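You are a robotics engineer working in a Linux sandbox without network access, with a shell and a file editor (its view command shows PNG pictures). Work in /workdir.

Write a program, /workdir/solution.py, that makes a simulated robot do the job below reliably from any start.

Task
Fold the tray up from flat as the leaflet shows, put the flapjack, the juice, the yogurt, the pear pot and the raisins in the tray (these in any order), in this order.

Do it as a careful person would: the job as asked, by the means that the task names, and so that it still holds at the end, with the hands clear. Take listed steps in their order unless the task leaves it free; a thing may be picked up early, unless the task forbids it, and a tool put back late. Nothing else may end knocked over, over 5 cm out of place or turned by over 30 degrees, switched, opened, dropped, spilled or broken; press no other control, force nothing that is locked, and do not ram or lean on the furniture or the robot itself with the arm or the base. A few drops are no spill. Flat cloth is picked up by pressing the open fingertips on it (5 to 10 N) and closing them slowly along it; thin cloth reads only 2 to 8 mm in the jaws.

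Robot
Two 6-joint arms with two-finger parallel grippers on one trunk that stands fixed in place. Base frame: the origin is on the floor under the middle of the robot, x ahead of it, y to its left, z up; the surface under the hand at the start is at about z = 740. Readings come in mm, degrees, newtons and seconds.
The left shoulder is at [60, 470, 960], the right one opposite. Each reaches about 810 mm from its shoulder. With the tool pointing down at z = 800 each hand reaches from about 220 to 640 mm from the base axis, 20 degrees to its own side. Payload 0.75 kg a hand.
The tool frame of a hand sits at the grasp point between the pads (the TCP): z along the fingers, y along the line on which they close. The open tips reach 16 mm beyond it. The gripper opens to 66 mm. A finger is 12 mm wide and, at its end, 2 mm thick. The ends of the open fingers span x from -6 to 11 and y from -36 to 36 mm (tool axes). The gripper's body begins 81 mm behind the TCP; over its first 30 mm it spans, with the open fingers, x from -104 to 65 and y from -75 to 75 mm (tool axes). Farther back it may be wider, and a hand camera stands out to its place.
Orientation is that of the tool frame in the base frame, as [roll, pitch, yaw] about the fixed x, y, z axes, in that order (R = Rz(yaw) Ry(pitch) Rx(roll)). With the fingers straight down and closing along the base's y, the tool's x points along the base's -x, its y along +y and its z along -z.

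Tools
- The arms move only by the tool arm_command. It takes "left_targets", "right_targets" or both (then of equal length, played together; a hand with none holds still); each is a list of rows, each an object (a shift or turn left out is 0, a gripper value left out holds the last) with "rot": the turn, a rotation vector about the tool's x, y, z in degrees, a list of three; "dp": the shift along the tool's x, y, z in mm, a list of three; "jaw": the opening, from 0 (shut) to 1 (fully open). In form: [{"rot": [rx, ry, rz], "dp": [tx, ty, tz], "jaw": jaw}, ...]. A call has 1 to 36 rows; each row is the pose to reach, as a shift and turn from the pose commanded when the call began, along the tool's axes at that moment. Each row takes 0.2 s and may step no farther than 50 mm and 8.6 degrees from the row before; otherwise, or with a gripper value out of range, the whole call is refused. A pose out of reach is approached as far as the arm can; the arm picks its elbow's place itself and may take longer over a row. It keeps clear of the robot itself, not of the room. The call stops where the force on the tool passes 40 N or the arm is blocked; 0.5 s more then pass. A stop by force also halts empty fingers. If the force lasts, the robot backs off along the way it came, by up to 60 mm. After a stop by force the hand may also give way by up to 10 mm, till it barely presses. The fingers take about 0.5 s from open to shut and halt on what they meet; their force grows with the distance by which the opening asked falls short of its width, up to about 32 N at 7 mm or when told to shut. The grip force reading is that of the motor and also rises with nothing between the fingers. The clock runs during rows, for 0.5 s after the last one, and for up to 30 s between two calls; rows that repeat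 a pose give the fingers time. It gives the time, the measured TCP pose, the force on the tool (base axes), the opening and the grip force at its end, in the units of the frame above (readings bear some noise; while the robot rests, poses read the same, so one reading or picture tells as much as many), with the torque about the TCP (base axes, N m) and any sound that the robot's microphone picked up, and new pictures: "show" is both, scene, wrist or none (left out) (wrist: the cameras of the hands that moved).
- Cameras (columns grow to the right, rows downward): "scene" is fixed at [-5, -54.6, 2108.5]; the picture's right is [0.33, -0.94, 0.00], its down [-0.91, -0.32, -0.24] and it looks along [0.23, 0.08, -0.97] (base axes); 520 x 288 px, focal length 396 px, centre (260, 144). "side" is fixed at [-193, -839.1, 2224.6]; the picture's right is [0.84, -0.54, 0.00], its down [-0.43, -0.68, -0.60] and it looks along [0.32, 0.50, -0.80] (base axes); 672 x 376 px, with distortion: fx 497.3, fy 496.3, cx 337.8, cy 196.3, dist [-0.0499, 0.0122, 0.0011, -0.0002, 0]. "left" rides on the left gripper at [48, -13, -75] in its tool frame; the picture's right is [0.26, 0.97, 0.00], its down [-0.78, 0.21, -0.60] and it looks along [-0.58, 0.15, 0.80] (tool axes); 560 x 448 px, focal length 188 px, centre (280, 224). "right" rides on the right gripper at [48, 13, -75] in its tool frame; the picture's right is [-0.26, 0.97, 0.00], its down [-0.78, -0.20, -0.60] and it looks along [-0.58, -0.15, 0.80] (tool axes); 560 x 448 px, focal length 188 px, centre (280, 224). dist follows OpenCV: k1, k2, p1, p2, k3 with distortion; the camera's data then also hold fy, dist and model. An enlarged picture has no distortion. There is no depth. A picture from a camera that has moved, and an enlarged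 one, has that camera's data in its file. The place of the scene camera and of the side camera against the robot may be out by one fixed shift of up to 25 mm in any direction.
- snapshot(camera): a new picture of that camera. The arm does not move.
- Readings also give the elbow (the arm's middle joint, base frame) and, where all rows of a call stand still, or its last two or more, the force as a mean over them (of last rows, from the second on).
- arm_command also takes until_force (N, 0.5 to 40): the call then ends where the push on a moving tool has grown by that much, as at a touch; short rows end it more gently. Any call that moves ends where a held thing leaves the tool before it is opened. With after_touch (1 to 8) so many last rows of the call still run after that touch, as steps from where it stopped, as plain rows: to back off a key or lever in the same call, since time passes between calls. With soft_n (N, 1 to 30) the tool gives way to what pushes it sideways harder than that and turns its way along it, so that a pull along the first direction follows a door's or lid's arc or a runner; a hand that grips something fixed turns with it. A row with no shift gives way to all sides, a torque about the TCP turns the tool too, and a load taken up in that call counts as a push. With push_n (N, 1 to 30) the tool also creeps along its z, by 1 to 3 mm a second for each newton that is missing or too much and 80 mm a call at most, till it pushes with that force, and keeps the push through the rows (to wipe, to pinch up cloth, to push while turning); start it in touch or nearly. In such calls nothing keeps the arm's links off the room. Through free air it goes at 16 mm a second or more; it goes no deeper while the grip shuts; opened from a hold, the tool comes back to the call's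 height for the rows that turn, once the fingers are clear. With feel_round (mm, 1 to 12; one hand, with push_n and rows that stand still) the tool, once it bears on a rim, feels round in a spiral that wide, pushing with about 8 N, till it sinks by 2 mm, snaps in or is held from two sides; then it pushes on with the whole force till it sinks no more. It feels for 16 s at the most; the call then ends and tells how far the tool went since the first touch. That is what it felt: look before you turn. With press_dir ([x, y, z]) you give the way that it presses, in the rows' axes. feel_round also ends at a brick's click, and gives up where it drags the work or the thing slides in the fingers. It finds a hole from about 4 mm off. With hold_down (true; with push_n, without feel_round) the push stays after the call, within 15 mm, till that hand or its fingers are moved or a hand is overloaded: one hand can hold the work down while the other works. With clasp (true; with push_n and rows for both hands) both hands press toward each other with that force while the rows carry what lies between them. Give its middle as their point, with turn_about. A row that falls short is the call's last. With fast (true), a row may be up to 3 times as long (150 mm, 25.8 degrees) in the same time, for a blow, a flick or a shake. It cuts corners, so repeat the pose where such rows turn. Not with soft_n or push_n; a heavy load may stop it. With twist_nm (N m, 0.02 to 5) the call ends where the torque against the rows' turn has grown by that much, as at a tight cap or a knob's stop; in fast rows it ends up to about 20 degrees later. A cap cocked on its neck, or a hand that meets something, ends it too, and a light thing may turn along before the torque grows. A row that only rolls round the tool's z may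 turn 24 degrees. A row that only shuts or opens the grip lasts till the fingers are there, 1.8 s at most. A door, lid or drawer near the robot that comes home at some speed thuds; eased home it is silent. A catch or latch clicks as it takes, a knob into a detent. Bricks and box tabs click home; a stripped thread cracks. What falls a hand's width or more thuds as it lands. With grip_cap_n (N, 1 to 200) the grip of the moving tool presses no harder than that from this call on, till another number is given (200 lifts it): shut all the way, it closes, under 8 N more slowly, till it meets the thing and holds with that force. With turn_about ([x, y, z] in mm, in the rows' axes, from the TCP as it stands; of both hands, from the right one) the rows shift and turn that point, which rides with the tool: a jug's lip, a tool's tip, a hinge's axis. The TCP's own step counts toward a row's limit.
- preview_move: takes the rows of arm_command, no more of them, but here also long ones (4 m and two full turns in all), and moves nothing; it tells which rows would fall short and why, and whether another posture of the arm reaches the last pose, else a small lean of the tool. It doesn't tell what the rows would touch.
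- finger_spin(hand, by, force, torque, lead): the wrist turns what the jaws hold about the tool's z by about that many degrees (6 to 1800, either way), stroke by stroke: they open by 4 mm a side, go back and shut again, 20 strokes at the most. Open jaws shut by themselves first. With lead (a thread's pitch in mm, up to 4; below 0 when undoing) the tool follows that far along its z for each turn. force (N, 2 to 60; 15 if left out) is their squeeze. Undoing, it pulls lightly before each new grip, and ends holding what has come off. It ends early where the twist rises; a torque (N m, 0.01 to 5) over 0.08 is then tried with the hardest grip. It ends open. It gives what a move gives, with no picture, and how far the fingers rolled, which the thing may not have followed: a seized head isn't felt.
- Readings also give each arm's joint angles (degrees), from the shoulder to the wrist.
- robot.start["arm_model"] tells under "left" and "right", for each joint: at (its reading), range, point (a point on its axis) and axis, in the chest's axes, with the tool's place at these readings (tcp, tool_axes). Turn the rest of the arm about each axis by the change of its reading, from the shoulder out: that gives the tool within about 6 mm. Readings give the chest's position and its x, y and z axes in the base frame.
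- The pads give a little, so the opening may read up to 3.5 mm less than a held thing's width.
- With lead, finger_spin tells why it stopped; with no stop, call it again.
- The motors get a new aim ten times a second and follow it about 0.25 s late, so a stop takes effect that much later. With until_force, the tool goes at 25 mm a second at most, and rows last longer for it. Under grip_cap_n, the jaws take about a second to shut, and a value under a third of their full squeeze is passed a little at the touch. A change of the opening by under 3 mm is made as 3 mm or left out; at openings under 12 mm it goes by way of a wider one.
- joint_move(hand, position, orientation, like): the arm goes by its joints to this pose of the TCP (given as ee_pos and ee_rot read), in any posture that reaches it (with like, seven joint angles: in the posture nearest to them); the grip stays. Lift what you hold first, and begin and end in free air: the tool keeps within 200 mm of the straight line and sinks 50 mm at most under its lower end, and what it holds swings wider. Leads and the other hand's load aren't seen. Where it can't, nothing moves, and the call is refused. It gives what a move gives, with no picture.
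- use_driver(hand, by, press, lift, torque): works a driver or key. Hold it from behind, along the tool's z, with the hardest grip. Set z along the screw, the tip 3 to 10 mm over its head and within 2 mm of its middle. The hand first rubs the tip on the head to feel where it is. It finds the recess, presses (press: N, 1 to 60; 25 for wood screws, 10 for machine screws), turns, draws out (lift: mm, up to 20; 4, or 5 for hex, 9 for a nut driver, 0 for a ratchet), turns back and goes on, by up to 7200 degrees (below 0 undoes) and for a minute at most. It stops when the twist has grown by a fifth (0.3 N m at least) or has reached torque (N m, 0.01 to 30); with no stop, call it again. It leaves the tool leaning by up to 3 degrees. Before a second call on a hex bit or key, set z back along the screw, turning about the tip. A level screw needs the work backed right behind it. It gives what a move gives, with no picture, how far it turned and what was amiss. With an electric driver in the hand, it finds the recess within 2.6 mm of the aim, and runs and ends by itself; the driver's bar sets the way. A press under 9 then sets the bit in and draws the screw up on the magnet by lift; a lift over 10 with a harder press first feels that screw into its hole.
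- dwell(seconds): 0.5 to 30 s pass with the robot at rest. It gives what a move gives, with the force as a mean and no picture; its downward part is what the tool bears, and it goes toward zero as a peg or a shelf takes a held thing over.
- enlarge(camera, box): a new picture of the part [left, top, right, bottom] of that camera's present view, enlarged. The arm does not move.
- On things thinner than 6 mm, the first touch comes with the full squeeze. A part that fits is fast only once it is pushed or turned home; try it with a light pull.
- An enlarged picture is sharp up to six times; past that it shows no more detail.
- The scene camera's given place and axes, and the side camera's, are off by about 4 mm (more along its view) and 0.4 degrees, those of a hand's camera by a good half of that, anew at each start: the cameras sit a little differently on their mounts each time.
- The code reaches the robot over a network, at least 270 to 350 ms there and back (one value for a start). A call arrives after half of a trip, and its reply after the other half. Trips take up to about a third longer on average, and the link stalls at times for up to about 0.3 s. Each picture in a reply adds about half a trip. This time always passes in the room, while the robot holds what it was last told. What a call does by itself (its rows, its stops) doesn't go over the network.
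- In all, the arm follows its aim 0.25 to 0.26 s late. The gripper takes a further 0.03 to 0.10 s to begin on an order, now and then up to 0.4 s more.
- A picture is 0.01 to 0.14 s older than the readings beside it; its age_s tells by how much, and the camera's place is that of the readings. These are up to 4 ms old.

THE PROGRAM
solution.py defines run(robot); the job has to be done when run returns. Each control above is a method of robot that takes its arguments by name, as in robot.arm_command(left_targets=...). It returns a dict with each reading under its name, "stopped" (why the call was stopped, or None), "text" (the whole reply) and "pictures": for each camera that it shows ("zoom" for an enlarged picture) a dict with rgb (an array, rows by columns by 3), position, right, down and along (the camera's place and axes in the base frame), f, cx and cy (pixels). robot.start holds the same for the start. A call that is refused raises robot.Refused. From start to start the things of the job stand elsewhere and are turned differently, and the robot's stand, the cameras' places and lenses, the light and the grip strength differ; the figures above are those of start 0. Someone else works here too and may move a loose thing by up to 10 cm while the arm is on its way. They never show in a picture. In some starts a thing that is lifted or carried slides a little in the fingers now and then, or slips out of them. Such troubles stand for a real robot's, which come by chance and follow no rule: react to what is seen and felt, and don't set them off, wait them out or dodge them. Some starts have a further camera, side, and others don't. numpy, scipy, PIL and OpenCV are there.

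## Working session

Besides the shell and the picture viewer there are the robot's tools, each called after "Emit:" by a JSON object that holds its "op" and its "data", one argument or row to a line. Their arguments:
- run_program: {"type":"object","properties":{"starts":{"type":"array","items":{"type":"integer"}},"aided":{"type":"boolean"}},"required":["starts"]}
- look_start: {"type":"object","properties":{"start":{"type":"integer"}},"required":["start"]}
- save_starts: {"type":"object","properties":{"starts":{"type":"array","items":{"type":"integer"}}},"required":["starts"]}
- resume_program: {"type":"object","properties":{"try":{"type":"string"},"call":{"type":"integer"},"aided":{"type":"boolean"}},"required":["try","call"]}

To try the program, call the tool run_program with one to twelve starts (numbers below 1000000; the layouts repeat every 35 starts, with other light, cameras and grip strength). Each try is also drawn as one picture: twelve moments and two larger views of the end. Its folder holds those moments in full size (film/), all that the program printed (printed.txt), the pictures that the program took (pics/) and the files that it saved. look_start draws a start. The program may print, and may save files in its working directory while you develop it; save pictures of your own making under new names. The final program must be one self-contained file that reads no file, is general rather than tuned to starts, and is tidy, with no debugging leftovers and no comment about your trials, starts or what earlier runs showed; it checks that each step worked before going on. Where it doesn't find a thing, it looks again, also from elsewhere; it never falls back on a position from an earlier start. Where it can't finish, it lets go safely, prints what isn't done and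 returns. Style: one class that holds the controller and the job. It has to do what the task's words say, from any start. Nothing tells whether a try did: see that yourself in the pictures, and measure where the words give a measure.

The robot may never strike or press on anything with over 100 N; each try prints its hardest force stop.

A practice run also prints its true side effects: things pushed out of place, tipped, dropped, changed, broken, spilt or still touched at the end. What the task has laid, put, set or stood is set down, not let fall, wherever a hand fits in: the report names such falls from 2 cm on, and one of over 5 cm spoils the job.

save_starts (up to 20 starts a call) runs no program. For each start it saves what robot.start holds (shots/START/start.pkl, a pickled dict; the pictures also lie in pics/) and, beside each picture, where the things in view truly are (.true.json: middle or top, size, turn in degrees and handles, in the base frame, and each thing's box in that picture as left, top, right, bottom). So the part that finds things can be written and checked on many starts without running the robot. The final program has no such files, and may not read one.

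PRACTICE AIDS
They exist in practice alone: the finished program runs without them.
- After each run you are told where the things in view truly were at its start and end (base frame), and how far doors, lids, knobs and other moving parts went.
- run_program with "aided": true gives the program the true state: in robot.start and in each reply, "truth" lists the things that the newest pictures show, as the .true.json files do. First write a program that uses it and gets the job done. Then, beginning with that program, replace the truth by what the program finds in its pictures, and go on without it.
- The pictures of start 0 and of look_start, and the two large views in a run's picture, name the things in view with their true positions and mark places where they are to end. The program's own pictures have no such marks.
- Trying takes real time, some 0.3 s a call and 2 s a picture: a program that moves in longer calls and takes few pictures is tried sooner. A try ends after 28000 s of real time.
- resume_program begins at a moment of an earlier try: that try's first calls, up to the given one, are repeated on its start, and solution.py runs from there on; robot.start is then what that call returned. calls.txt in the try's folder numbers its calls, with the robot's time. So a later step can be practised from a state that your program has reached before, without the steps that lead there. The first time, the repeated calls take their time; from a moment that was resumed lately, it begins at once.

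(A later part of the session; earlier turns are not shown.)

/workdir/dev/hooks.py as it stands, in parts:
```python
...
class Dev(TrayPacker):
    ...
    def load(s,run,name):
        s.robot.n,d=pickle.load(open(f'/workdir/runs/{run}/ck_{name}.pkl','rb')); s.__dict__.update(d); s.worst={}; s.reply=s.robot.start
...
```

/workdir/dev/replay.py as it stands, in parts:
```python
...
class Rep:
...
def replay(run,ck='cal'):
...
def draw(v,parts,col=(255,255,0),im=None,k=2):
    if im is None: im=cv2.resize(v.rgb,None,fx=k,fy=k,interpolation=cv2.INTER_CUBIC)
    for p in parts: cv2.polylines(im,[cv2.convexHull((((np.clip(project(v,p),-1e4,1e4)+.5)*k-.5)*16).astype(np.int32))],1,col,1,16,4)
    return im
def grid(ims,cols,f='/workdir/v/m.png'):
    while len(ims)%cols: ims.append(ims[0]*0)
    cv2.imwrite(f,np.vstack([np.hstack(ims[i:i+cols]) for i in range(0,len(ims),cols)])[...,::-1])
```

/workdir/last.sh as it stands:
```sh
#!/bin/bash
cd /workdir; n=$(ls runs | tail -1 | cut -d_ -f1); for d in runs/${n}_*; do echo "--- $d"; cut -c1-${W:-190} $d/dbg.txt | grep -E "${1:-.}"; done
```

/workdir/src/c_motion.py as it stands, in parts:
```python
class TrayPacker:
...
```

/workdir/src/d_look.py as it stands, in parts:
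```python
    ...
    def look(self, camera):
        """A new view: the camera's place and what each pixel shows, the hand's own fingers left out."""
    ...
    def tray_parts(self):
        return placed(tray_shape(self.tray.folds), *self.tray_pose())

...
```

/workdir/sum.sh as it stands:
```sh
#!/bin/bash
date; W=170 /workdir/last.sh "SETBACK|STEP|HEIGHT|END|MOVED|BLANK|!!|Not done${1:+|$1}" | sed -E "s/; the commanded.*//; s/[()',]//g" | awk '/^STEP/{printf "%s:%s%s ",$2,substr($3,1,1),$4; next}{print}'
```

Emit:
{"op": "run_program", "data": {
  "starts": [30,35,39,41,43,44,45,46],
  "aided": true
}}

```text
start 30: the program ran to its end; ended at 1236 s after 606 calls; force stops 0; side effects: none; picture: runs/079_start30/film.png
truly, at the start (base frame, mm): tray middle [378.0, -102.0, 741.0], turned -129.0 degrees; flapjack middle [543.0, -347.0, 751.0], turned -123.0 degrees; tray inside top [381.0, -105.0, 743.0], turned -129.0 degrees; juice middle [311.0, 243.0, 792.0], turned 73.0 degrees; yogurt middle [369.0, -400.0, 783.0], turned 2.0 degrees; pear pot middle [284.0, -362.0, 764.0], turned 47.0 degrees; raisins middle [397.0, 166.0, 776.0], turned -141.0 degrees; tray left front ear middle [391.0, 74.0, 741.0], turned to 0.0 degrees (shut 90.0, open 0.0); tray front wall middle [299.0, -37.0, 741.0], turned to 0.0 degrees (shut 90.0, open 0.0); tray left outer wall middle [467.0, 6.0, 741.0], turned to 0.0 degrees (shut 90.0, open 0.0); tray left wall top middle [486.0, 29.0, 741.0], turned to 0.0 degrees (shut 90.0, open 0.0); tray left inner wall middle [505.0, 52.0, 741.0], turned to 0.0 degrees (shut 90.0, open 0.0); tray left back ear middle [549.0, -55.0, 741.0], turned to 0.0 degrees (shut 90.0, open 0.0); tray right back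 ear middle [365.0, -278.0, 741.0], turned to 0.0 degrees (shut 90.0, open 0.0); tray back wall middle [458.0, -168.0, 741.0], turned to 0.0 degrees (shut 90.0, open 0.0); tray right front ear middle [208.0, -149.0, 741.0], turned to 0.0 degrees (shut 90.0, open 0.0)
truly, at the end (base frame, mm): tray middle [388.0, -39.0, 741.0], turned -94.0 degrees; flapjack middle [386.0, -42.0, 754.0], turned 175.0 degrees; tray inside top [392.0, -39.0, 743.0], turned -94.0 degrees; juice middle [362.0, 19.0, 795.0], turned 86.0 degrees; yogurt middle [355.0, -93.0, 786.0], turned 3.0 degrees; pear pot middle [416.0, -92.0, 767.0], turned 45.0 degrees; raisins middle [422.0, 14.0, 779.0], turned 176.0 degrees; tray right wall top middle [379.0, -149.0, 794.0], turned to 89.5 degrees (shut 90.0, open 0.0); tray right outer wall middle [379.0, -152.0, 768.0], turned to 89.5 degrees (shut 90.0, open 0.0); tray right front ear middle [337.0, -146.0, 767.0], turned to 89.6 degrees (shut 90.0, open 0.0); tray right inner wall middle [380.0, -145.0, 768.0], turned to 89.8 degrees (shut 90.0, open 0.0); tray right back ear middle [422.0, -152.0, 767.0], turned to 89.6 degrees (shut 90.0, open 0.0); tray left wall top middle [396.0, 71.0, 794.0], turned to 90.6 degrees (shut 90.0, open 0.0); tray left front ear middle [354.0, 74.0, 767.0], turned to 89.6 degrees (shut 90.0, open 0.0); tray left outer wall middle [396.0, 74.0, 768.0], turned to 89.5 degrees (shut 90.0, open 0.0); tray left inner wall middle [395.0, 67.0, 768.0], turned to 88.7 degrees (shut 90.0, open 0.0)
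truly, parts that move: tray left front ear turns from 90 (shut) to 0 (open) degrees: 0 at the start, -26.7 to 136.5 on the way, 89.6 at the end; tray front wall turns from 90 (shut) to 0 (open) degrees: 0 at the start, -0.1 to 152.5 on the way, 89.4 at the end; tray left outer wall turns from 90 (shut) to 0 (open) degrees: 0 at the start, 0 to 90.2 on the way, 89.5 at the end; tray left wall top turns from 90 (shut) to 0 (open) degrees: 0 at the start, 0 to 98.9 on the way, 90.6 at the end; tray left inner wall turns from 90 (shut) to 0 (open) degrees: 0 at the start, 0 to 109 on the way, 88.7 at the end; tray left back ear turns from 90 (shut) to 0 (open) degrees: 0 at the start, -23.2 to 136.3 on the way, 89.6 at the end; tray right back ear turns from 90 (shut) to 0 (open) degrees: 0 at the start, -39.2 to 138.8 on the way, 89.6 at the end; tray back wall turns from 90 (shut) to 0 (open) degrees: 0 at the start, 0 to 144.5 on the way, 89.4 at the end

start 35: the program ran to its end; ended at 1546 s after 751 calls; force stops 0; side effects: none; picture: runs/079_start35/film.png
truly, at the start (base frame, mm): tray middle [395.0, -49.0, 741.0], turned -124.0 degrees; flapjack middle [586.0, -163.0, 751.0], turned 88.0 degrees; tray inside top [398.0, -51.0, 743.0], turned -124.0 degrees; juice middle [325.0, 346.0, 792.0], turned 179.0 degrees; yogurt middle [283.0, -332.0, 783.0], turned 152.0 degrees; pear pot middle [494.0, -319.0, 764.0], turned 117.0 degrees; raisins middle [524.0, 276.0, 776.0], turned 59.0 degrees; tray right back ear middle [400.0, -226.0, 741.0], turned to 0.0 degrees (shut 90.0, open 0.0); tray right wall top middle [301.0, -191.0, 741.0], turned to 0.0 degrees (shut 90.0, open 0.0); tray right outer wall middle [318.0, -166.0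, 741.0], turned to 0.0 degrees (shut 90.0, open 0.0); tray right inner wall middle [285.0, -215.0, 741.0], turned to 0.0 degrees (shut 90.0, open 0.0); tray back wall middle [481.0, -106.0, 741.0], turned to 0.0 degrees (shut 90.0, open 0.0); tray right front ear middle [231.0, -113.0, 741.0], turned to 0.0 degrees (shut 90.0, open 0.0); tray front wall middle [309.0, 8.0, 741.0], turned to 0.0 degrees (shut 90.0, open 0.0); tray left front ear middle [390.0, 127.0, 741.0], turned to 0.0 degrees (shut 90.0, open 0.0); tray left outer wall middle [472.0, 68.0, 741.0], turned to 0.0 degrees (shut 90.0, open 0.0)
truly, at the end (base frame, mm): tray middle [388.0, -41.0, 741.0], turned -92.0 degrees; flapjack middle [388.0, -43.0, 754.0], turned 177.0 degrees; tray inside top [392.0, -42.0, 743.0], turned -92.0 degrees; juice middle [359.0, 14.0, 795.0], turned 178.0 degrees; yogurt middle [352.0, -94.0, 786.0], turned 153.0 degrees; pear pot middle [424.0, -91.0, 767.0], turned 86.0 degrees; raisins middle [422.0, 12.0, 779.0], turned 88.0 degrees; tray right wall top middle [384.0, -152.0, 795.0], turned to 87.6 degrees (shut 90.0, open 0.0); tray right outer wall middle [384.0, -155.0, 768.0], turned to 89.5 degrees (shut 90.0, open 0.0); tray right front ear middle [341.0, -150.0, 767.0], turned to 89.6 degrees (shut 90.0, open 0.0); tray right inner wall middle [384.0, -148.0, 769.0], turned to 91.6 degrees (shut 90.0, open 0.0); tray right back ear middle [426.0, -153.0, 767.0], turned to 89.6 degrees (shut 90.0, open 0.0); tray left wall top middle [393.0, 69.0, 794.0], turned to 92.8 degrees (shut 90.0, open 0.0); tray left front ear middle [351.0, 70.0, 767.0], turned to 89.6 degrees (shut 90.0, open 0.0); tray left outer wall middle [393.0, 72.0, 768.0], turned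 to 89.5 degrees (shut 90.0, open 0.0); tray left inner wall middle [393.0, 65.0, 768.0], turned to 86.4 degrees (shut 90.0, open 0.0)
truly, parts that move: tray right back ear turns from 90 (shut) to 0 (open) degrees: 0 at the start, -58.3 to 139.7 on the way, 89.6 at the end; tray right wall top turns from 90 (shut) to 0 (open) degrees: 0 at the start, -0.1 to 88.9 on the way, 87.6 at the end; tray right outer wall turns from 90 (shut) to 0 (open) degrees: 0 at the start, 0 to 90.7 on the way, 89.5 at the end; tray right inner wall turns from 90 (shut) to 0 (open) degrees: 0 at the start, 0 to 130 on the way, 91.6 at the end; tray back wall turns from 90 (shut) to 0 (open) degrees: 0 at the start, 0 to 154.8 on the way, 89.4 at the end; tray right front ear turns from 90 (shut) to 0 (open) degrees: 0 at the start, -48.6 to 138.8 on the way, 89.6 at the end; tray front wall turns from 90 (shut) to 0 (open) degrees: 0 at the start, 0 to 151.8 on the way, 89.4 at the end; tray left front ear turns from 90 (shut) to 0 (open) degrees: 0 at the start, -25.3 to 138.7 on the way, 89.6 at the end

start 39: the program ran to its end; ended at 1109 s after 520 calls; force stops 0; side effects: none; picture: runs/079_start39/film.png
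truly, at the start (base frame, mm): tray middle [399.0, 8.0, 741.0], turned -87.0 degrees; flapjack middle [351.0, -295.0, 751.0], turned 160.0 degrees; tray inside top [402.0, 8.0, 743.0], turned -87.0 degrees; juice middle [362.0, 314.0, 792.0], turned -126.0 degrees; yogurt middle [421.0, -471.0, 783.0], turned 13.0 degrees; pear pot middle [466.0, -293.0, 764.0], turned 93.0 degrees; raisins middle [253.0, 297.0, 776.0], turned -20.0 degrees; tray right front ear middle [303.0, -141.0, 741.0], turned to 0.0 degrees (shut 90.0, open 0.0); tray right wall top middle [406.0, -162.0, 741.0], turned to 0.0 degrees (shut 90.0, open 0.0); tray right outer wall middle [405.0, -132.0, 741.0], turned to 0.0 degrees (shut 90.0, open 0.0); tray right inner wall middle [408.0, -191.0, 741.0], turned to 0.0 degrees (shut 90.0, open 0.0); tray front wall middle [295.0, 3.0, 741.0], turned to 0.0 degrees (shut 90.0, open 0.0); tray right back ear middle [507.0, -131.0, 741.0], turned to 0.0 degrees (shut 90.0, open 0.0); tray left front ear middle [290.0, 148.0, 741.0], turned to 0.0 degrees (shut 90.0, open 0.0); tray left outer wall middle [392.0, 148.0, 741.0], turned to 0.0 degrees (shut 90.0, open 0.0); tray left wall top middle [391.0, 178.0, 741.0], turned to 0.0 degrees (shut 90.0, open 0.0)
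truly, at the end (base frame, mm): tray middle [388.0, -38.0, 741.0], turned -87.0 degrees; flapjack middle [386.0, -41.0, 754.0], turned -177.0 degrees; tray inside top [392.0, -38.0, 743.0], turned -87.0 degrees; juice middle [355.0, 14.0, 795.0], turned -87.0 degrees; yogurt middle [354.0, -95.0, 786.0], turned 12.0 degrees; pear pot middle [416.0, -91.0, 767.0], turned 48.0 degrees; raisins middle [419.0, 20.0, 779.0], turned 4.0 degrees; tray right wall top middle [393.0, -148.0, 794.0], turned to 89.4 degrees (shut 90.0, open 0.0); tray right front ear middle [351.0, -150.0, 767.0], turned to 89.6 degrees (shut 90.0, open 0.0); tray right outer wall middle [394.0, -151.0, 768.0], turned to 89.5 degrees (shut 90.0, open 0.0); tray right inner wall middle [393.0, -144.0, 768.0], turned to 89.8 degrees (shut 90.0, open 0.0); tray right back ear middle [436.0, -146.0, 767.0], turned to 89.6 degrees (shut 90.0, open 0.0); tray left wall top middle [382.0, 72.0, 794.0], turned to 90.3 degrees (shut 90.0, open 0.0); tray left outer wall middle [382.0, 76.0, 768.0], turned to 89.5 degrees (shut 90.0, open 0.0); tray left front ear middle [340.0, 70.0, 767.0], turned to 89.6 degrees (shut 90.0, open 0.0); tray left inner wall middle [382.0, 68.0, 768.0], turned to 88.9 degrees (shut 90.0, open 0.0)
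truly, parts that move: tray right front ear turns from 90 (shut) to 0 (open) degrees: 0 at the start, -38.8 to 138.4 on the way, 89.6 at the end; tray right wall top turns from 90 (shut) to 0 (open) degrees: 0 at the start, 0 to 99.4 on the way, 89.4 at the end; tray right outer wall turns from 90 (shut) to 0 (open) degrees: 0 at the start, -0.1 to 90.5 on the way, 89.5 at the end; tray right inner wall turns from 90 (shut) to 0 (open) degrees: 0 at the start, 0 to 109.1 on the way, 89.8 at the end; tray front wall turns from 90 (shut) to 0 (open) degrees: 0 at the start, 0 to 146.4 on the way, 89.4 at the end; tray right back ear turns from 90 (shut) to 0 (open) degrees: 0 at the start, -37.3 to 138.6 on the way, 89.6 at the end; tray left front ear turns from 90 (shut) to 0 (open) degrees: 0 at the start, -13 to 136.4 on the way, 89.6 at the end; tray left outer wall turns from 90 (shut) to 0 (open) degrees: 0 at the start, 0 to 91.7 on the way, 89.5 at the end

start 41: the program ran to its end; ended at 1129 s after 547 calls; force stops 0; side effects: none; picture: runs/079_start41/film.png
truly, at the start (base frame, mm): tray middle [443.0, 39.0, 741.0], turned 114.0 degrees; flapjack middle [592.0, -248.0, 751.0], turned 30.0 degrees; tray inside top [439.0, 38.0, 743.0], turned 114.0 degrees; juice middle [400.0, 371.0, 792.0], turned -29.0 degrees; yogurt middle [706.0, -302.0, 783.0], turned 65.0 degrees; pear pot middle [402.0, -343.0, 764.0], turned -86.0 degrees; raisins middle [562.0, 336.0, 776.0], turned -74.0 degrees; tray right back ear middle [292.0, 131.0, 741.0], turned to 0.0 degrees (shut 90.0, open 0.0); tray right outer wall middle [387.0, 168.0, 741.0], turned to 0.0 degrees (shut 90.0, open 0.0); tray right wall top middle [375.0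, 195.0, 741.0], turned to 0.0 degrees (shut 90.0, open 0.0); tray right inner wall middle [363.0, 222.0, 741.0], turned to 0.0 degrees (shut 90.0, open 0.0); tray back wall middle [348.0, -2.0, 741.0], turned to 0.0 degrees (shut 90.0, open 0.0); tray right front ear middle [478.0, 212.0, 741.0], turned to 0.0 degrees (shut 90.0, open 0.0); tray front wall middle [538.0, 81.0, 741.0], turned to 0.0 degrees (shut 90.0, open 0.0); tray left back ear middle [408.0, -134.0, 741.0], turned to 0.0 degrees (shut 90.0, open 0.0); tray left outer wall middle [499.0, -89.0, 741.0], turned to 0.0 degrees (shut 90.0, open 0.0)
truly, at the end (base frame, mm): tray middle [391.0, -44.0, 741.0], turned 90.0 degrees; flapjack middle [389.0, -42.0, 754.0], turned 0.0 degrees; tray inside top [387.0, -44.0, 743.0], turned 90.0 degrees; juice middle [360.0, 13.0, 795.0], turned 1.0 degrees; yogurt middle [353.0, -92.0, 786.0], turned 64.0 degrees; pear pot middle [415.0, -98.0, 767.0], turned -129.0 degrees; raisins middle [423.0, 11.0, 779.0], turned -91.0 degrees; tray left wall top middle [391.0, -154.0, 794.0], turned to 91.3 degrees (shut 90.0, open 0.0); tray left outer wall middle [391.0, -157.0, 768.0], turned to 89.5 degrees (shut 90.0, open 0.0); tray left back ear middle [348.0, -154.0, 767.0], turned to 89.6 degrees (shut 90.0, open 0.0); tray left inner wall middle [391.0, -150.0, 768.0], turned to 87.9 degrees (shut 90.0, open 0.0); tray left front ear middle [433.0, -154.0, 767.0], turned to 89.6 degrees (shut 90.0, open 0.0); tray right wall top middle [391.0, 67.0, 794.0], turned to 91.0 degrees (shut 90.0, open 0.0); tray right outer wall middle [391.0, 70.0, 768.0], turned to 89.5 degrees (shut 90.0, open 0.0); tray right back ear middle [348.0, 67.0, 767.0], turned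 to 89.6 degrees (shut 90.0, open 0.0); tray right inner wall middle [391.0, 63.0, 768.0], turned to 88.2 degrees (shut 90.0, open 0.0)
truly, parts that move: tray right back ear turns from 90 (shut) to 0 (open) degrees: 0 at the start, -63.5 to 141.6 on the way, 89.6 at the end; tray right outer wall turns from 90 (shut) to 0 (open) degrees: 0 at the start, 0 to 90.5 on the way, 89.5 at the end; tray right wall top turns from 90 (shut) to 0 (open) degrees: 0 at the start, 0 to 98.7 on the way, 91 at the end; tray right inner wall turns from 90 (shut) to 0 (open) degrees: 0 at the start, 0 to 109 on the way, 88.2 at the end; tray back wall turns from 90 (shut) to 0 (open) degrees: 0 at the start, 0 to 156.2 on the way, 89.4 at the end; tray right front ear turns from 90 (shut) to 0 (open) degrees: 0 at the start, -32.8 to 137.3 on the way, 89.6 at the end; tray front wall turns from 90 (shut) to 0 (open) degrees: 0 at the start, 0 to 147.9 on the way, 89.4 at the end; tray left back ear turns from 90 (shut) to 0 (open) degrees: 0 at the start, -63.2 to 142.8 on the way, 89.6 at the end

start 43: the program ran to its end; ended at 955 s after 424 calls; force stops 0; side effects: none; picture: runs/079_start43/film.png
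truly, at the start (base frame, mm): tray middle [475.0, -3.0, 741.0], turned -95.0 degrees; flapjack middle [619.0, -372.0, 751.0], turned -35.0 degrees; tray inside top [479.0, -3.0, 743.0], turned -95.0 degrees; juice middle [363.0, 219.0, 792.0], turned 77.0 degrees; yogurt middle [607.0, -282.0, 783.0], turned -3.0 degrees; pear pot middle [489.0, -328.0, 764.0], turned -107.0 degrees; raisins middle [471.0, 314.0, 776.0], turned 115.0 degrees; tray left front ear middle [386.0, 150.0, 741.0], turned to 0.0 degrees (shut 90.0, open 0.0); tray left wall top middle [490.0, 167.0, 741.0], turned to 0.0 degrees (shut 90.0, open 0.0); tray left outer wall middle [487.0, 137.0, 741.0], turned to 0.0 degrees (shut 90.0, open 0.0); tray left inner wall middle [492.0, 196.0, 741.0], turned to 0.0 degrees (shut 90.0, open 0.0); tray front wall middle [372.0, 6.0, 741.0], turned to 0.0 degrees (shut 90.0, open 0.0); tray right front ear middle [361.0, -138.0, 741.0], turned to 0.0 degrees (shut 90.0, open 0.0); tray right inner wall middle [458.0, -201.0, 741.0], turned to 0.0 degrees (shut 90.0, open 0.0); tray right wall top middle [460.0, -172.0, 741.0], turned to 0.0 degrees (shut 90.0, open 0.0); tray right outer wall middle [463.0, -142.0, 741.0], turned to 0.0 degrees (shut 90.0, open 0.0)
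truly, at the end (base frame, mm): tray middle [396.0, -40.0, 741.0], turned -91.0 degrees; flapjack middle [619.0, -372.0, 751.0], turned -35.0 degrees; tray inside top [400.0, -40.0, 743.0], turned -91.0 degrees; juice middle [384.0, 417.0, 792.0], turned 77.0 degrees; yogurt middle [518.0, -483.0, 783.0], turned -3.0 degrees; pear pot middle [395.0, -483.0, 764.0], turned -106.0 degrees; raisins middle [526.0, 474.0, 776.0], turned 115.0 degrees; tray right inner wall middle [394.0, -239.0, 742.0], turned to -0.0 degrees (shut 90.0, open 0.0); tray right wall top middle [394.0, -210.0, 742.0], turned to 0.3 degrees (shut 90.0, open 0.0); tray right front ear middle [349.0, -154.0, 770.0], turned to 81.6 degrees (shut 90.0, open 0.0); tray right outer wall middle [395.0, -180.0, 742.0], turned to 0.0 degrees (shut 90.0, open 0.0); tray right back ear middle [444.0, -157.0, 774.0], turned to 78.7 degrees (shut 90.0, open 0.0); tray left inner wall middle [398.0, 160.0, 742.0], turned to -0.0 degrees (shut 90.0, open 0.0); tray left wall top middle [397.0, 130.0, 742.0], turned to -0.0 degrees (shut 90.0, open 0.0); tray left outer wall middle [397.0, 100.0, 742.0], turned to 0.0 degrees (shut 90.0, open 0.0); tray left front ear middle [352.0, 74.0, 770.0], turned to 83.9 degrees (shut 90.0, open 0.0)
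truly, parts that move: tray left front ear turns from 90 (shut) to 0 (open) degrees: 0 at the start, -54.2 to 140.8 on the way, 83.9 at the end; tray left wall top turns from 90 (shut) to 0 (open) degrees: 0 at the start, 0 to 0 on the way, -0 at the end; tray left outer wall turns from 90 (shut) to 0 (open) degrees: 0 at the start, 0 to 0.1 on the way, 0 at the end; tray left inner wall turns from 90 (shut) to 0 (open) degrees: 0 at the start, 0 to 0 on the way, -0 at the end; tray front wall turns from 90 (shut) to 0 (open) degrees: 0 at the start, -0.1 to 153.3 on the way, 83.7 at the end; tray right front ear turns from 90 (shut) to 0 (open) degrees: 0 at the start, -54.2 to 143.8 on the way, 81.6 at the end; tray right inner wall turns from 90 (shut) to 0 (open) degrees: 0 at the start, 0 to 0 on the way, -0 at the end; tray right wall top turns from 90 (shut) to 0 (open) degrees: 0 at the start, 0 to 0.4 on the way, 0.3 at the end

start 44: the program ran to its end; ended at 1157 s after 569 calls; force stops 0; side effects: none; picture: runs/079_start44/film.png
truly, at the start (base frame, mm): tray middle [331.0, -100.0, 741.0], turned 95.0 degrees; flapjack middle [598.0, -344.0, 751.0], turned 9.0 degrees; tray inside top [327.0, -100.0, 743.0], turned 95.0 degrees; juice middle [283.0, 174.0, 792.0], turned 173.0 degrees; yogurt middle [336.0, -348.0, 783.0], turned 49.0 degrees; pear pot middle [424.0, -430.0, 764.0], turned -29.0 degrees; raisins middle [500.0, 271.0, 776.0], turned -16.0 degrees; tray right wall top middle [316.0, 69.0, 741.0], turned to 0.0 degrees (shut 90.0, open 0.0); tray right outer wall middle [319.0, 39.0, 741.0], turned to 0.0 degrees (shut 90.0, open 0.0); tray right inner wall middle [313.0, 98.0, 741.0], turned to 0.0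 degrees (shut 90.0, open 0.0); tray right front ear middle [420.0, 52.0, 741.0], turned to 0.0 degrees (shut 90.0, open 0.0); tray left inner wall middle [348.0, -299.0, 741.0], turned to 0.0 degrees (shut 90.0, open 0.0); tray left front ear middle [445.0, -235.0, 741.0], turned to 0.0 degrees (shut 90.0, open 0.0); tray right back ear middle [217.0, 35.0, 741.0], turned to 0.0 degrees (shut 90.0, open 0.0); tray left wall top middle [345.0, -269.0, 741.0], turned to 0.0 degrees (shut 90.0, open 0.0); tray left outer wall middle [343.0, -240.0, 741.0], turned to 0.0 degrees (shut 90.0, open 0.0)
truly, at the end (base frame, mm): tray middle [392.0, -29.0, 741.0], turned 86.0 degrees; flapjack middle [389.0, -26.0, 754.0], turned -4.0 degrees; tray inside top [388.0, -29.0, 743.0], turned 86.0 degrees; juice middle [363.0, 28.0, 795.0], turned 176.0 degrees; yogurt middle [360.0, -80.0, 786.0], turned 48.0 degrees; pear pot middle [429.0, -82.0, 767.0], turned -59.0 degrees; raisins middle [428.0, 24.0, 779.0], turned -4.0 degrees; tray left wall top middle [384.0, -139.0, 794.0], turned to 91.1 degrees (shut 90.0, open 0.0); tray left outer wall middle [383.0, -142.0, 768.0], turned to 89.5 degrees (shut 90.0, open 0.0); tray left back ear middle [341.0, -136.0, 767.0], turned to 89.6 degrees (shut 90.0, open 0.0); tray left inner wall middle [384.0, -135.0, 768.0], turned to 88.2 degrees (shut 90.0, open 0.0); tray left front ear middle [426.0, -142.0, 767.0], turned to 89.6 degrees (shut 90.0, open 0.0); tray right wall top middle [400.0, 81.0, 794.0], turned to 90.6 degrees (shut 90.0, open 0.0); tray right back ear middle [358.0, 84.0, 767.0], turned to 89.6 degrees (shut 90.0, open 0.0); tray right outer wall middle [400.0, 84.0, 768.0], turned to 89.5 degrees (shut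 90.0, open 0.0); tray right inner wall middle [400.0, 77.0, 768.0], turned to 88.6 degrees (shut 90.0, open 0.0)
truly, parts that move: tray right wall top turns from 90 (shut) to 0 (open) degrees: 0 at the start, 0 to 98.3 on the way, 90.6 at the end; tray right outer wall turns from 90 (shut) to 0 (open) degrees: 0 at the start, 0 to 90.5 on the way, 89.5 at the end; tray right inner wall turns from 90 (shut) to 0 (open) degrees: 0 at the start, 0 to 111.1 on the way, 88.6 at the end; tray right front ear turns from 90 (shut) to 0 (open) degrees: 0 at the start, -32.9 to 138.8 on the way, 89.6 at the end; tray left inner wall turns from 90 (shut) to 0 (open) degrees: 0 at the start, 0 to 109.7 on the way, 88.2 at the end; tray left front ear turns from 90 (shut) to 0 (open) degrees: 0 at the start, -34.1 to 139.4 on the way, 89.6 at the end; tray right back ear turns from 90 (shut) to 0 (open) degrees: 0 at the start, -29.3 to 138.2 on the way, 89.6 at the end; tray left wall top turns from 90 (shut) to 0 (open) degrees: 0 at the start, 0 to 99.4 on the way, 91.1 at the end

start 45: the program ran to its end; ended at 1172 s after 552 calls; force stops 0; side effects: none; picture: runs/079_start45/film.png
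truly, at the start (base frame, mm): tray middle [332.0, -153.0, 741.0], turned -71.0 degrees; flapjack middle [410.0, -604.0, 751.0], turned 141.0 degrees; tray inside top [336.0, -152.0, 743.0], turned -71.0 degrees; juice middle [473.0, 258.0, 792.0], turned -134.0 degrees; yogurt middle [235.0, -479.0, 783.0], turned 126.0 degrees; pear pot middle [358.0, -448.0, 764.0], turned 140.0 degrees; raisins middle [380.0, 284.0, 776.0], turned -159.0 degrees; tray right inner wall middle [396.0, -342.0, 741.0], turned to 0.0 degrees (shut 90.0, open 0.0); tray right wall top middle [387.0, -314.0, 741.0], turned to 0.0 degrees (shut 90.0, open 0.0); tray right front ear middle [282.0, -323.0, 741.0], turned to 0.0 degrees (shut 90.0, open 0.0); tray right outer wall middle [377.0, -286.0, 741.0], turned to 0.0 degrees (shut 90.0, open 0.0); tray left wall top middle [277.0, 8.0, 741.0], turned to 0.0 degrees (shut 90.0, open 0.0); tray left outer wall middle [287.0, -21.0, 741.0], turned to 0.0 degrees (shut 90.0, open 0.0); tray right back ear middle [475.0, -257.0, 741.0], turned to 0.0 degrees (shut 90.0, open 0.0); tray left inner wall middle [268.0, 35.0, 741.0], turned to 0.0 degrees (shut 90.0, open 0.0); tray left back ear middle [382.0, 16.0, 741.0], turned to 0.0 degrees (shut 90.0, open 0.0)
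truly, at the end (base frame, mm): tray middle [390.0, -30.0, 741.0], turned -93.0 degrees; flapjack middle [392.0, -33.0, 754.0], turned 177.0 degrees; tray inside top [394.0, -30.0, 743.0], turned -93.0 degrees; juice middle [362.0, 27.0, 795.0], turned -93.0 degrees; yogurt middle [350.0, -82.0, 786.0], turned 126.0 degrees; pear pot middle [413.0, -87.0, 767.0], turned 92.0 degrees; raisins middle [425.0, 22.0, 779.0], turned 178.0 degrees; tray right wall top middle [384.0, -140.0, 794.0], turned to 91.3 degrees (shut 90.0, open 0.0); tray right outer wall middle [384.0, -144.0, 768.0], turned to 89.5 degrees (shut 90.0, open 0.0); tray right front ear middle [342.0, -138.0, 767.0], turned to 89.6 degrees (shut 90.0, open 0.0); tray right inner wall middle [384.0, -137.0, 768.0], turned to 88.0 degrees (shut 90.0, open 0.0); tray right back ear middle [426.0, -142.0, 767.0], turned to 89.6 degrees (shut 90.0, open 0.0); tray left wall top middle [396.0, 80.0, 794.0], turned to 90.3 degrees (shut 90.0, open 0.0); tray left front ear middle [353.0, 82.0, 767.0], turned to 89.6 degrees (shut 90.0, open 0.0); tray left outer wall middle [396.0, 83.0, 768.0], turned to 89.5 degrees (shut 90.0, open 0.0); tray left inner wall middle [395.0, 76.0, 768.0], turned to 89.0 degrees (shut 90.0, open 0.0)
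truly, parts that move: tray right inner wall turns from 90 (shut) to 0 (open) degrees: 0 at the start, 0 to 110 on the way, 88 at the end; tray right wall top turns from 90 (shut) to 0 (open) degrees: 0 at the start, 0 to 99.4 on the way, 91.3 at the end; tray right front ear turns from 90 (shut) to 0 (open) degrees: 0 at the start, -36.7 to 138.8 on the way, 89.6 at the end; tray right outer wall turns from 90 (shut) to 0 (open) degrees: 0 at the start, 0 to 90.5 on the way, 89.5 at the end; tray left wall top turns from 90 (shut) to 0 (open) degrees: 0 at the start, 0 to 98.7 on the way, 90.3 at the end; tray left outer wall turns from 90 (shut) to 0 (open) degrees: 0 at the start, 0 to 90.6 on the way, 89.5 at the end; tray right back ear turns from 90 (shut) to 0 (open) degrees: 0 at the start, -32.9 to 139.4 on the way, 89.6 at the end; tray left inner wall turns from 90 (shut) to 0 (open) degrees: 0 at the start, 0 to 109.3 on the way, 89 at the end

start 46: the program ran to its end; ended at 1157 s after 562 calls; force stops 0; side effects: none; picture: runs/079_start46/film.png
truly, at the start (base frame, mm): tray middle [281.0, -92.0, 741.0], turned -105.0 degrees; flapjack middle [446.0, -327.0, 751.0], turned 150.0 degrees; tray inside top [285.0, -93.0, 743.0], turned -105.0 degrees; juice middle [417.0, 224.0, 792.0], turned 81.0 degrees; yogurt middle [295.0, -381.0, 783.0], turned -62.0 degrees; pear pot middle [423.0, -514.0, 764.0], turned 51.0 degrees; raisins middle [338.0, 216.0, 776.0], turned -173.0 degrees; tray right back ear middle [342.0, -258.0, 741.0], turned to 0.0 degrees (shut 90.0, open 0.0); tray left outer wall middle [317.0, 43.0, 741.0], turned to 0.0 degrees (shut 90.0, open 0.0); tray left back ear middle [417.0, 21.0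, 741.0], turned to 0.0 degrees (shut 90.0, open 0.0); tray left wall top middle [325.0, 72.0, 741.0], turned to 0.0 degrees (shut 90.0, open 0.0); tray left inner wall middle [333.0, 101.0, 741.0], turned to 0.0 degrees (shut 90.0, open 0.0); tray right inner wall middle [229.0, -284.0, 741.0], turned to 0.0 degrees (shut 90.0, open 0.0); tray back wall middle [381.0, -119.0, 741.0], turned to 0.0 degrees (shut 90.0, open 0.0); tray right wall top middle [237.0, -256.0, 741.0], turned to 0.0 degrees (shut 90.0, open 0.0); tray right outer wall middle [245.0, -227.0, 741.0], turned to 0.0 degrees (shut 90.0, open 0.0)
truly, at the end (base frame, mm): tray middle [387.0, -38.0, 741.0], turned -93.0 degrees; flapjack middle [389.0, -37.0, 754.0], turned 176.0 degrees; tray inside top [391.0, -38.0, 743.0], turned -93.0 degrees; juice middle [361.0, 20.0, 795.0], turned 87.0 degrees; yogurt middle [355.0, -92.0, 786.0], turned -92.0 degrees; pear pot middle [411.0, -93.0, 767.0], turned 6.0 degrees; raisins middle [424.0, 16.0, 779.0], turned 176.0 degrees; tray right wall top middle [381.0, -148.0, 794.0], turned to 89.3 degrees (shut 90.0, open 0.0); tray right outer wall middle [381.0, -152.0, 768.0], turned to 89.5 degrees (shut 90.0, open 0.0); tray right inner wall middle [381.0, -144.0, 768.0], turned to 89.9 degrees (shut 90.0, open 0.0); tray right back ear middle [423.0, -151.0, 767.0], turned to 89.6 degrees (shut 90.0, open 0.0); disposables pack middle [689.0, 509.0, 810.0], turned -94.0 degrees; tray left wall top middle [394.0, 72.0, 794.0], turned to 91.0 degrees (shut 90.0, open 0.0); tray left front ear middle [351.0, 74.0, 767.0], turned to 89.6 degrees (shut 90.0, open 0.0); tray left outer wall middle [394.0, 75.0, 768.0], turned to 89.5 degrees (shut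 90.0, open 0.0); tray left inner wall middle [394.0, 68.0, 768.0], turned to 88.2 degrees (shut 90.0, open 0.0)
truly, parts that move: tray right back ear turns from 90 (shut) to 0 (open) degrees: 0 at the start, -45.3 to 140.4 on the way, 89.6 at the end; tray left outer wall turns from 90 (shut) to 0 (open) degrees: 0 at the start, 0 to 90.2 on the way, 89.5 at the end; tray left back ear turns from 90 (shut) to 0 (open) degrees: 0 at the start, -45.5 to 137 on the way, 89.6 at the end; tray left wall top turns from 90 (shut) to 0 (open) degrees: 0 at the start, 0 to 98.6 on the way, 91 at the end; tray left inner wall turns from 90 (shut) to 0 (open) degrees: 0 at the start, 0 to 108.6 on the way, 88.2 at the end; tray right inner wall turns from 90 (shut) to 0 (open) degrees: 0 at the start, 0 to 108.8 on the way, 89.9 at the end; tray back wall turns from 90 (shut) to 0 (open) degrees: 0 at the start, 0 to 151.1 on the way, 89.4 at the end; tray right wall top turns from 90 (shut) to 0 (open) degrees: 0 at the start, 0 to 99.4 on the way, 89.3 at the end
```

```bash
cd /workdir && ./sum.sh | grep -v BLANK | cut -c1-420
```

```text
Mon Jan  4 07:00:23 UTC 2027
--- runs/079_start30
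lift_ear:r1 start_wall:r1 raise_wall:r1 lift_ear:r-1 start_wall:r-1 raise_wall:r-1 fold_ear:r1 fold_ear:r-1 fold_ear:l1 fold_ear:l-1 lift_flap:l raise_end:l lock_end:l    !! 412 heard: click click
HEIGHT 1 2
lift_flap:r raise_end:r lock_end:r    !! 487 heard: click click
HEIGHT 1 2
END {raisins flapjack juice pear pot yogurt} None 1235.8
--- runs/079_start35
MOVED flapjack [ 590.8 -164.4  751. ] [ 591.1 -222.9  751. ]
lift_ear:r1 start_wall:r1 raise_wall:r1 lift_ear:r-1 start_wall:r-1 raise_wall:r-1 fold_ear:r1 fold_ear:r-1 fold_ear:l1 fold_ear:l-1 lift_flap:l raise_end:l lock_end:l    !! 394 stopped in row 27 left hand: the held thing left the tool
HEIGHT 1 0
lock_end:l HEIGHT 2 0
lock_end:l HEIGHT 3 0
lift_flap:r raise_end:r lock_end:r    !! 628 heard: click click
HEIGHT 1 2
END {pear pot yogurt flapjack juice raisins} None 1545.9
--- runs/079_start39
lift_ear:r1 start_wall:r1 raise_wall:r1 lift_ear:r-1 start_wall:r-1 raise_wall:r-1 fold_ear:r1 fold_ear:r-1 fold_ear:l1 fold_ear:l-1 lift_flap:l raise_end:l lock_end:l    !! 330 heard: click click
HEIGHT 1 2
lift_flap:r raise_end:r lock_end:r    !! 405 heard: click click
HEIGHT 1 2
END {pear pot flapjack raisins yogurt juice} None 1108.7
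--- runs/079_start41
lift_ear:r1 start_wall:r1 raise_wall:r1 lift_ear:r-1 start_wall:r-1 raise_wall:r-1 fold_ear:r1 fold_ear:r-1 fold_ear:l1 fold_ear:l-1 lift_flap:l raise_end:l lock_end:l    !! 357 heard: click click
HEIGHT 1 2
lift_flap:r raise_end:r lock_end:r    !! 432 heard: click click
HEIGHT 1 2
END {yogurt pear pot juice flapjack raisins} None 1128.9
--- runs/079_start43
lift_ear:r1 start_wall:r1 raise_wall:r1 lift_ear:r-1 start_wall:r-1 raise_wall:r-1 fold_ear:r1 fold_ear:r-1 fold_ear:l1 fold_ear:l-1 fold_ear:l-1 fold_ear:l-1 fold_ear:l-1 fold_ear:l-1 fold_ear:l-1 fold_ear:l-1 fold_ear:l-1 fold_ear:l-1 SETBACK a fold does not succeed fold ear left hand
Not done: folding the tray up putting the flapjack in the tray putting the pear pot in the tray putting the raisins in the tray putting the yogurt in the tray puttin
END set a fold does not succeed fold ear left hand 954.6
--- runs/079_start44
lift_ear:r1 start_wall:r1 raise_wall:r1 lift_ear:r-1 start_wall:r-1 raise_wall:r-1 fold_ear:r1 fold_ear:r-1 fold_ear:l1 fold_ear:l-1 lift_flap:l raise_end:l lock_end:l    !! 379 heard: click click
HEIGHT 1 2
lift_flap:r raise_end:r lock_end:r    !! 455 heard: click click
HEIGHT 1 2
END {juice flapjack pear pot yogurt raisins} None 1157.0
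--- runs/079_start45
lift_ear:r1 start_wall:r1 raise_wall:r1 lift_ear:r-1 start_wall:r-1 raise_wall:r-1 fold_ear:r1 fold_ear:r-1 fold_ear:l1 fold_ear:l-1 lift_flap:l raise_end:l lock_end:l    !! 359 heard: click click
HEIGHT 1 2
lift_flap:r raise_end:r lock_end:r    !! 435 heard: click click
HEIGHT 1 2
END {juice yogurt raisins pear pot flapjack} None 1172.3
--- runs/079_start46
lift_ear:r1 start_wall:r1 raise_wall:r1 lift_ear:r-1 start_wall:r-1 raise_wall:r-1 fold_ear:r1 fold_ear:r-1 fold_ear:l1 fold_ear:l-1 lift_flap:l raise_end:l lock_end:l    !! 365 heard: click click
HEIGHT 1 2
lift_flap:r raise_end:r lock_end:r    !! 442 heard: click click
HEIGHT 1 2
END {raisins yogurt flapjack juice pear pot} None 1156.9
```

```bash
cd /workdir; grep -A42 "STEP lock_end ('left'" runs/079_start35/dbg.txt | head -44 | cut -c1-210 | sed -E 's/([lr][bf]e)=[-0-9]+ ?//g'; echo; grep -E "INSPECT|STEP|ear over" runs/079_start43/dbg.txt | sed -n '14,36p' | cut -c1-190
```

```text
STEP lock_end ('left',)
384 square    l tip [73.  74.8 35.1] err [ 3.  -3.2 -6.9] F [-4.1 10.   4. ] w 66.1 bw=92 fw=82 liw=18 low=49 lwt=23 
388 square    l tip [ 68.6 -78.3  44.8] err [-1.4 -0.3  2.8] F [ 5.2 -8.2 -3.7] w 66.1 bw=92 fw=92 liw=18 low=48 lwt=23 
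   !! 394 stopped in row 27 (left hand): the held thing left the tool; the commanded pose is now the measured one
397 low       l tip [102.4  -0.6  10. ] err [-0.6 -0.6 -1. ] F [-6.2  2.8 -0.1] w 31.4 bw=92 fw=91 liw=84 low=88 lwt=73 
399 pinched   l tip [109.2   0.2   9.1] err [-0.6  0.2 -2.9] F [-9.3  4.2 -0.6] w 8.1 bw=91 fw=91 liw=111 low=90 lwt=69 
402 floor     l tip [109.3  -0.7   2.5] err [-0.5 -0.7 -1.5] F [-6.7  3.5 23. ] w 9.0 bw=91 fw=91 liw=109 low=90 lwt=71 
412 top       r tip [-116.4   54.6   57.2] err [-2.1 -0.4  2.2] F [ 1.2 -0.6 28.7] w 24.4 bw=91 fw=91 liw=100 low=90 lwt=80 
415 helped    l tip [116.7  -8.6  15.1] err [ 6.9  2.4 -2.9] F [-0.4 -0.9  1.9] w 8.7 bw=91 fw=91 liw=87 low=90 lwt=94 
INSPECT left 431 [393.8 -45.4 -91.4] 0.8 [93 87 90 85 89 90 90] [388.0, -43.0] -91.0 [91 ? 91 ? 90 92 87] t 899.4
435 pressed   l tip [109.2  -1.4  55.5] err [ 0.2 -1.4 -1.5] F [-2.7  2.3 26.2] w 65.2 bw=91 fw=91 liw=87 low=90 lwt=92 
HEIGHT 1 0
INSPECT left 443 [393.6 -45.6 -91.4] 0.8 [93 87 90 85 89 89 90] [388.0, -43.0] -91.0 [91 ? 91 ? 90 92 87] t 926.4
STEP lock_end ('left',)
446 square    l tip [73.  72.7 32. ] err [  3.   -5.3 -10. ] F [-6.8 12.3  3.1] w 66.1 bw=92 fw=91 liw=87 low=90 lwt=92 
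450 square    l tip [ 68.1 -76.4  45.5] err [-1.9  1.6  3.5] F [ 4.7 -7.1 -2.4] w 66.1 bw=91 fw=92 liw=87 low=90 lwt=92 
457 low       l tip [103.4  -3.    9.3] err [ 0.4 -3.  -1.7] F [ 5.4 -3.6  1.2] w 29.7 bw=91 fw=91 liw=87 low=90 lwt=92 
459 pinched   l tip [108.9  -1.7   8.6] err [-0.9 -1.7 -3.4] F [-10.6   6.1  -0.7] w 8.4 bw=91 fw=91 liw=88 low=90 lwt=93 
462 floor     l tip [108.9  -2.5   2.6] err [-0.9 -2.5 -1.4] F [ 5.6 -5.6 20.7] w 9.0 bw=91 fw=91 liw=88 low=90 lwt=92 
472 top       r tip [-115.    54.9   55.7] err [-1.8 -0.1  0.7] F [-1.1  1.1 29.8] w 24.4 bw=91 fw=89 liw=85 low=90 lwt=96 
475 helped    l tip [115.  -11.7  12.8] err [ 5.2 -0.7 -5.2] F [-1.  -0.1  0.3] w 8.7 bw=91 fw=89 liw=85 low=90 lwt=96 
INSPECT left 491 [393.5 -47.1 -92.3] 0.75 [93 87 88 86 89 90 90] [388.0, -45.0] -92.0 [91 ? 88 ? 90 93 86] t 1019.6
495 pressed   l tip [109.2  -1.1  55.8] err [ 0.2 -1.1 -1.2] F [-1.5  1.9 25.1] w 65.2 bw=91 fw=88 liw=86 low=90 lwt=93 
HEIGHT 2 0
INSPECT left 503 [393.3 -47.3 -92.3] 0.78 [93 87 88 86 90 90 90] [388.0, -45.0] -92.0 [91 ? 88 ? 90 93 86] t 1046.2
STEP lock_end ('left',)
506 square    l tip [71.6 73.2 33. ] err [ 1.6 -4.8 -9. ] F [-3.7 11.4  3.3] w 66.1 bw=92 fw=88 liw=86 low=90 lwt=93 
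510 square    l tip [ 67.4 -75.7  44.6] err [-2.6  2.3  2.6] F [ 3.4 -6.8 -3.5] w 66.1 bw=91 fw=92 liw=86 low=90 lwt=93 
517 low       l tip [103.1  -1.2   7.5] err [ 0.1 -1.2 -3.5] F [ 5.4 -3.9  1.4] w 29.7 bw=91 fw=91 liw=86 low=90 lwt=93 
519 pinched   l tip [108.1  -0.1   6.2] err [-1.7 -0.1 -5.8] F [-9.   7.3  0.2] w 8.4 bw=91 fw=91 liw=87 low=90 lwt=94 
522 floor     l tip [108.1  -0.7   2.6] err [-1.7 -0.7 -1.4] F [-4.3  3.1 28.1] w 9.0 bw=91 fw=91 liw=87 low=90 lwt=94 
532 top       r tip [-113.4   56.4   56.6] err [-2.   1.4  1.6] F [ 3.4 -1.1 30. ] w 24.6 bw=91 fw=90 liw=86 low=90 lwt=95 
535 helped    l tip [114.1 -10.7   9. ] err [ 4.3  0.3 -9. ] F [5.2 0.9 3.5] w 8.7 bw=91 fw=88 liw=85 low=90 lwt=95 
INSPECT left 551 [395.1 -45.1 -93.3] 0.77 [93 87 88 86 90 89 90] [389.0, -43.0] -93.0 [91 ? 88 ? 90 93 86] t 1138.7
555 pressed   l tip [108.4  -0.7  55.7] err [-0.6 -0.7 -1.3] F [-5.5  6.1 28.6] w 65.5 bw=91 fw=88 liw=86 low=90 lwt=93 
HEIGHT 3 0
INSPECT left 563 [394.6 -45.3 -93.4] 0.79 [93 87 88 86 89 90 90] [389.0, -43.0] -93.0 [91 ? 88 ? 90 93 86] t 1164.9
INSPECT right 575 [395.  -43.  -93.5] 0.69 [92 84 88 84  0  0  0] [389.0, -41.0] -93.0 [91 79 88 78 ? ? ?] t 1190.8
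STEP lift_flap ('right',)
578 peel in   r tip [222.4   1.6   0.7] err [-2.1  1.6  0.7] F [12.6 -4.4 -1. ] w 66.1 liw=86 low=90 lwt=93 
580 peel up   r tip [195.3   2.3  47.8] err [ 1.1  2.3 -2.6] F [11.6 -4.3  7.6] w 66.1 liw=86 low=90 lwt=93 riw=41 rwt=22 
INSPECT right 588 [395.2 -41.7 -93.2] 0.71 [92 84 88 84  0 16  6] [389.0, -40.0] -93.0 [91 79 88 78 ? ? ?] t 1217.0
STEP raise_end ('right',)
591 under     r tip [218.4   0.8   5.2] err [-1.6  0.8  0.2] F [ 2.9 -4.1  2. ] w 65.5 bw=91 liw=86 low=90 lwt=93 riw=16 rwt=6 

INSPECT right 264 [396.4 -35.  -89.1] 0.63 [ 87 -12  92 -28  -2   1   2] [396.0, -39.0] -90.0 [87 -12 91 ? 0 0 ?] t 525.3
STEP fold_ear ('right', 1)
267 ear over  r tip [77.7 40.7 34.6] err [ 1.1  0.5 -1.4] F [ 4.2 -4.1  0.4] w 66.1 bw=83 fw=91 lbe=-13 rbe=139 rfe=-29 
INSPECT right 276 [396.4 -34.8 -89.2] 0.65 [ 78  84  92 -28  -2   1   1] [396.0, -39.0] -90.0 [82 79 91 ? 0 0 ?] t 558.0
STEP fold_ear ('right', -1)
279 ear over  r tip [ 78.8 -39.5  33.9] err [ 2.2  0.7 -2.1] F [ 4.4 -3.1  2. ] w 66.1 bw=82 fw=88 lbe=-13 rbe=126 rfe=144 
INSPECT right 288 [396.6 -35.  -89.2] 0.63 [77 84 87 84 -3  3  1] [396.0, -39.0] -90.0 [81 79 86 82 0 ? ?] t 590.0
INSPECT left 300 [399.7 -35.3 -89.4] 0.69 [ 81 -14  86 -28   1  -2  -1] [397.0, -39.0] -90.0 [81 ? 86 -29 0 ? ?] t 615.8
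STEP fold_ear ('left', 1)
303 ear over  l tip [78.3 40.  36. ] err [ 1.7 -0.2 -0. ] F [ 5.5 -5.1  0.7] w 65.8 bw=80 fw=86 lbe=138 lfe=-29 rbe=79 rfe=82 
INSPECT left 312 [399.4 -35.  -89.4] 0.66 [ 78  83  86 -28   1  -2  -1] [396.0, -39.0] -90.0 [79 78 86 ? 0 ? ?] t 648.8
STEP fold_ear ('left', -1)
315 ear over  l tip [ 78.7 -39.4  34.6] err [ 2.1  0.7 -1.4] F [ 5.4 -3.9  0.6] w 65.8 bw=79 fw=86 lbe=125 lfe=140 rbe=79 rfe=82 
INSPECT left 324 [399.3 -35.  -89.5] 0.61 [ 78  83  86 -40   1  -1  -1] [396.0, -40.0] -90.0 [78 78 86 79 ? ? ?] t 681.3
STEP fold_ear ('left', -1)
327 ear over  l tip [ 78.8 -39.3  34.6] err [ 2.3  0.9 -1.4] F [ 5.1 -5.   1.5] w 65.8 bw=78 fw=85 lbe=125 lfe=139 rbe=79 rfe=82 
INSPECT left 336 [399.3 -35.1 -89.5] 0.61 [ 77  83  85 -45   1  -2  -1] [396.0, -40.0] -90.0 [78 78 85 82 ? ? ?] t 713.8
STEP fold_ear ('left', -1)
339 ear over  l tip [ 79.  -38.9  33.3] err [ 2.4  1.3 -2.7] F [ 5.3 -3.5  1.3] w 65.8 bw=78 fw=85 lbe=125 lfe=139 rbe=79 rfe=82 
INSPECT left 348 [399.2 -35.3 -89.5] 0.59 [ 77  83  85 -45   1  -1  -1] [396.0, -40.0] -90.0 [78 78 85 82 ? ? ?] t 746.4
STEP fold_ear ('left', -1)
351 ear over  l tip [ 79.6 -39.4  33.5] err [ 3.   0.8 -2.5] F [ 6.5 -3.8  0.7] w 65.8 bw=78 fw=85 lbe=125 lfe=139 rbe=79 rfe=82 
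INSPECT left 360 [399.  -35.2 -89.5] 0.61 [ 77  83  85 -46   1  -1  -1] [396.0, -40.0] -90.0 [78 78 85 82 ? ? ?] t 778.9
```

```bash
cd /workdir && cat > /tmp/o.py <<'EOF'
exec(open('/workdir/dev/replay.py').read())
st,log=pickle.load(open('/workdir/runs/079_start43/log.pkl','rb'))
n,d=pickle.load(open('/workdir/runs/079_start43/ck_324.pkl','rb'))
j=TrayPacker.__new__(TrayPacker); j.robot=Rep(); j.__dict__.update(d)
ims=[];ms=[]
for n,k,kw,rep in log:
    if 318<n<=324:
        j.robot.cur=rep; v=j.look('left'); v.rgb=rep['pictures']['left']['rgb']; m=v.masks
        ims.append(draw(v,j.tray_parts(),k=1)[:320,80:480]); ms.append(np.uint8(np.dstack([m['juice']>.7,m['table'],m['tray']])*255)[:320,80:480])
grid(ims+ms,3,'/workdir/v/a.png')
EOF
python3 /tmp/o.py; cat dev/i2.py | head -40
```

```text
exec(open('/workdir/dev/i1.py').read())
rng=np.random.default_rng(1)
for run in sys.argv[1:]:
    j,I=dataset(run); print(run)
    for i,t in enumerate(I):
        V=views_of(j,t); t0=time.time()
        if os.environ.get('JOLT'): j.set_tray(j.tray_pose()+float(os.environ['JOLT'])*rng.uniform(-1,1,3)*[1,1,.2])
        j.note_folds=lambda h,C,y,q: print(f'{i:2d} {t.hand[0]} {t.step[:9]:9s}',y[:3]-t.pose,np.int32(np.round(y[3:])),round(q,2),round(time.time()-t0,1),end=' ')
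        j.measure_folds(t.hand,V); t0=time.time()
        for name, food in list(j.foods.items()):
            if not any(shows(view, name, food) for view in V) and j.recognise(name, V): print(name,j.foods[name].position-food.position,round(j.foods[name].score,2),end=' ')
        print(round(time.time()-t0,1))
```

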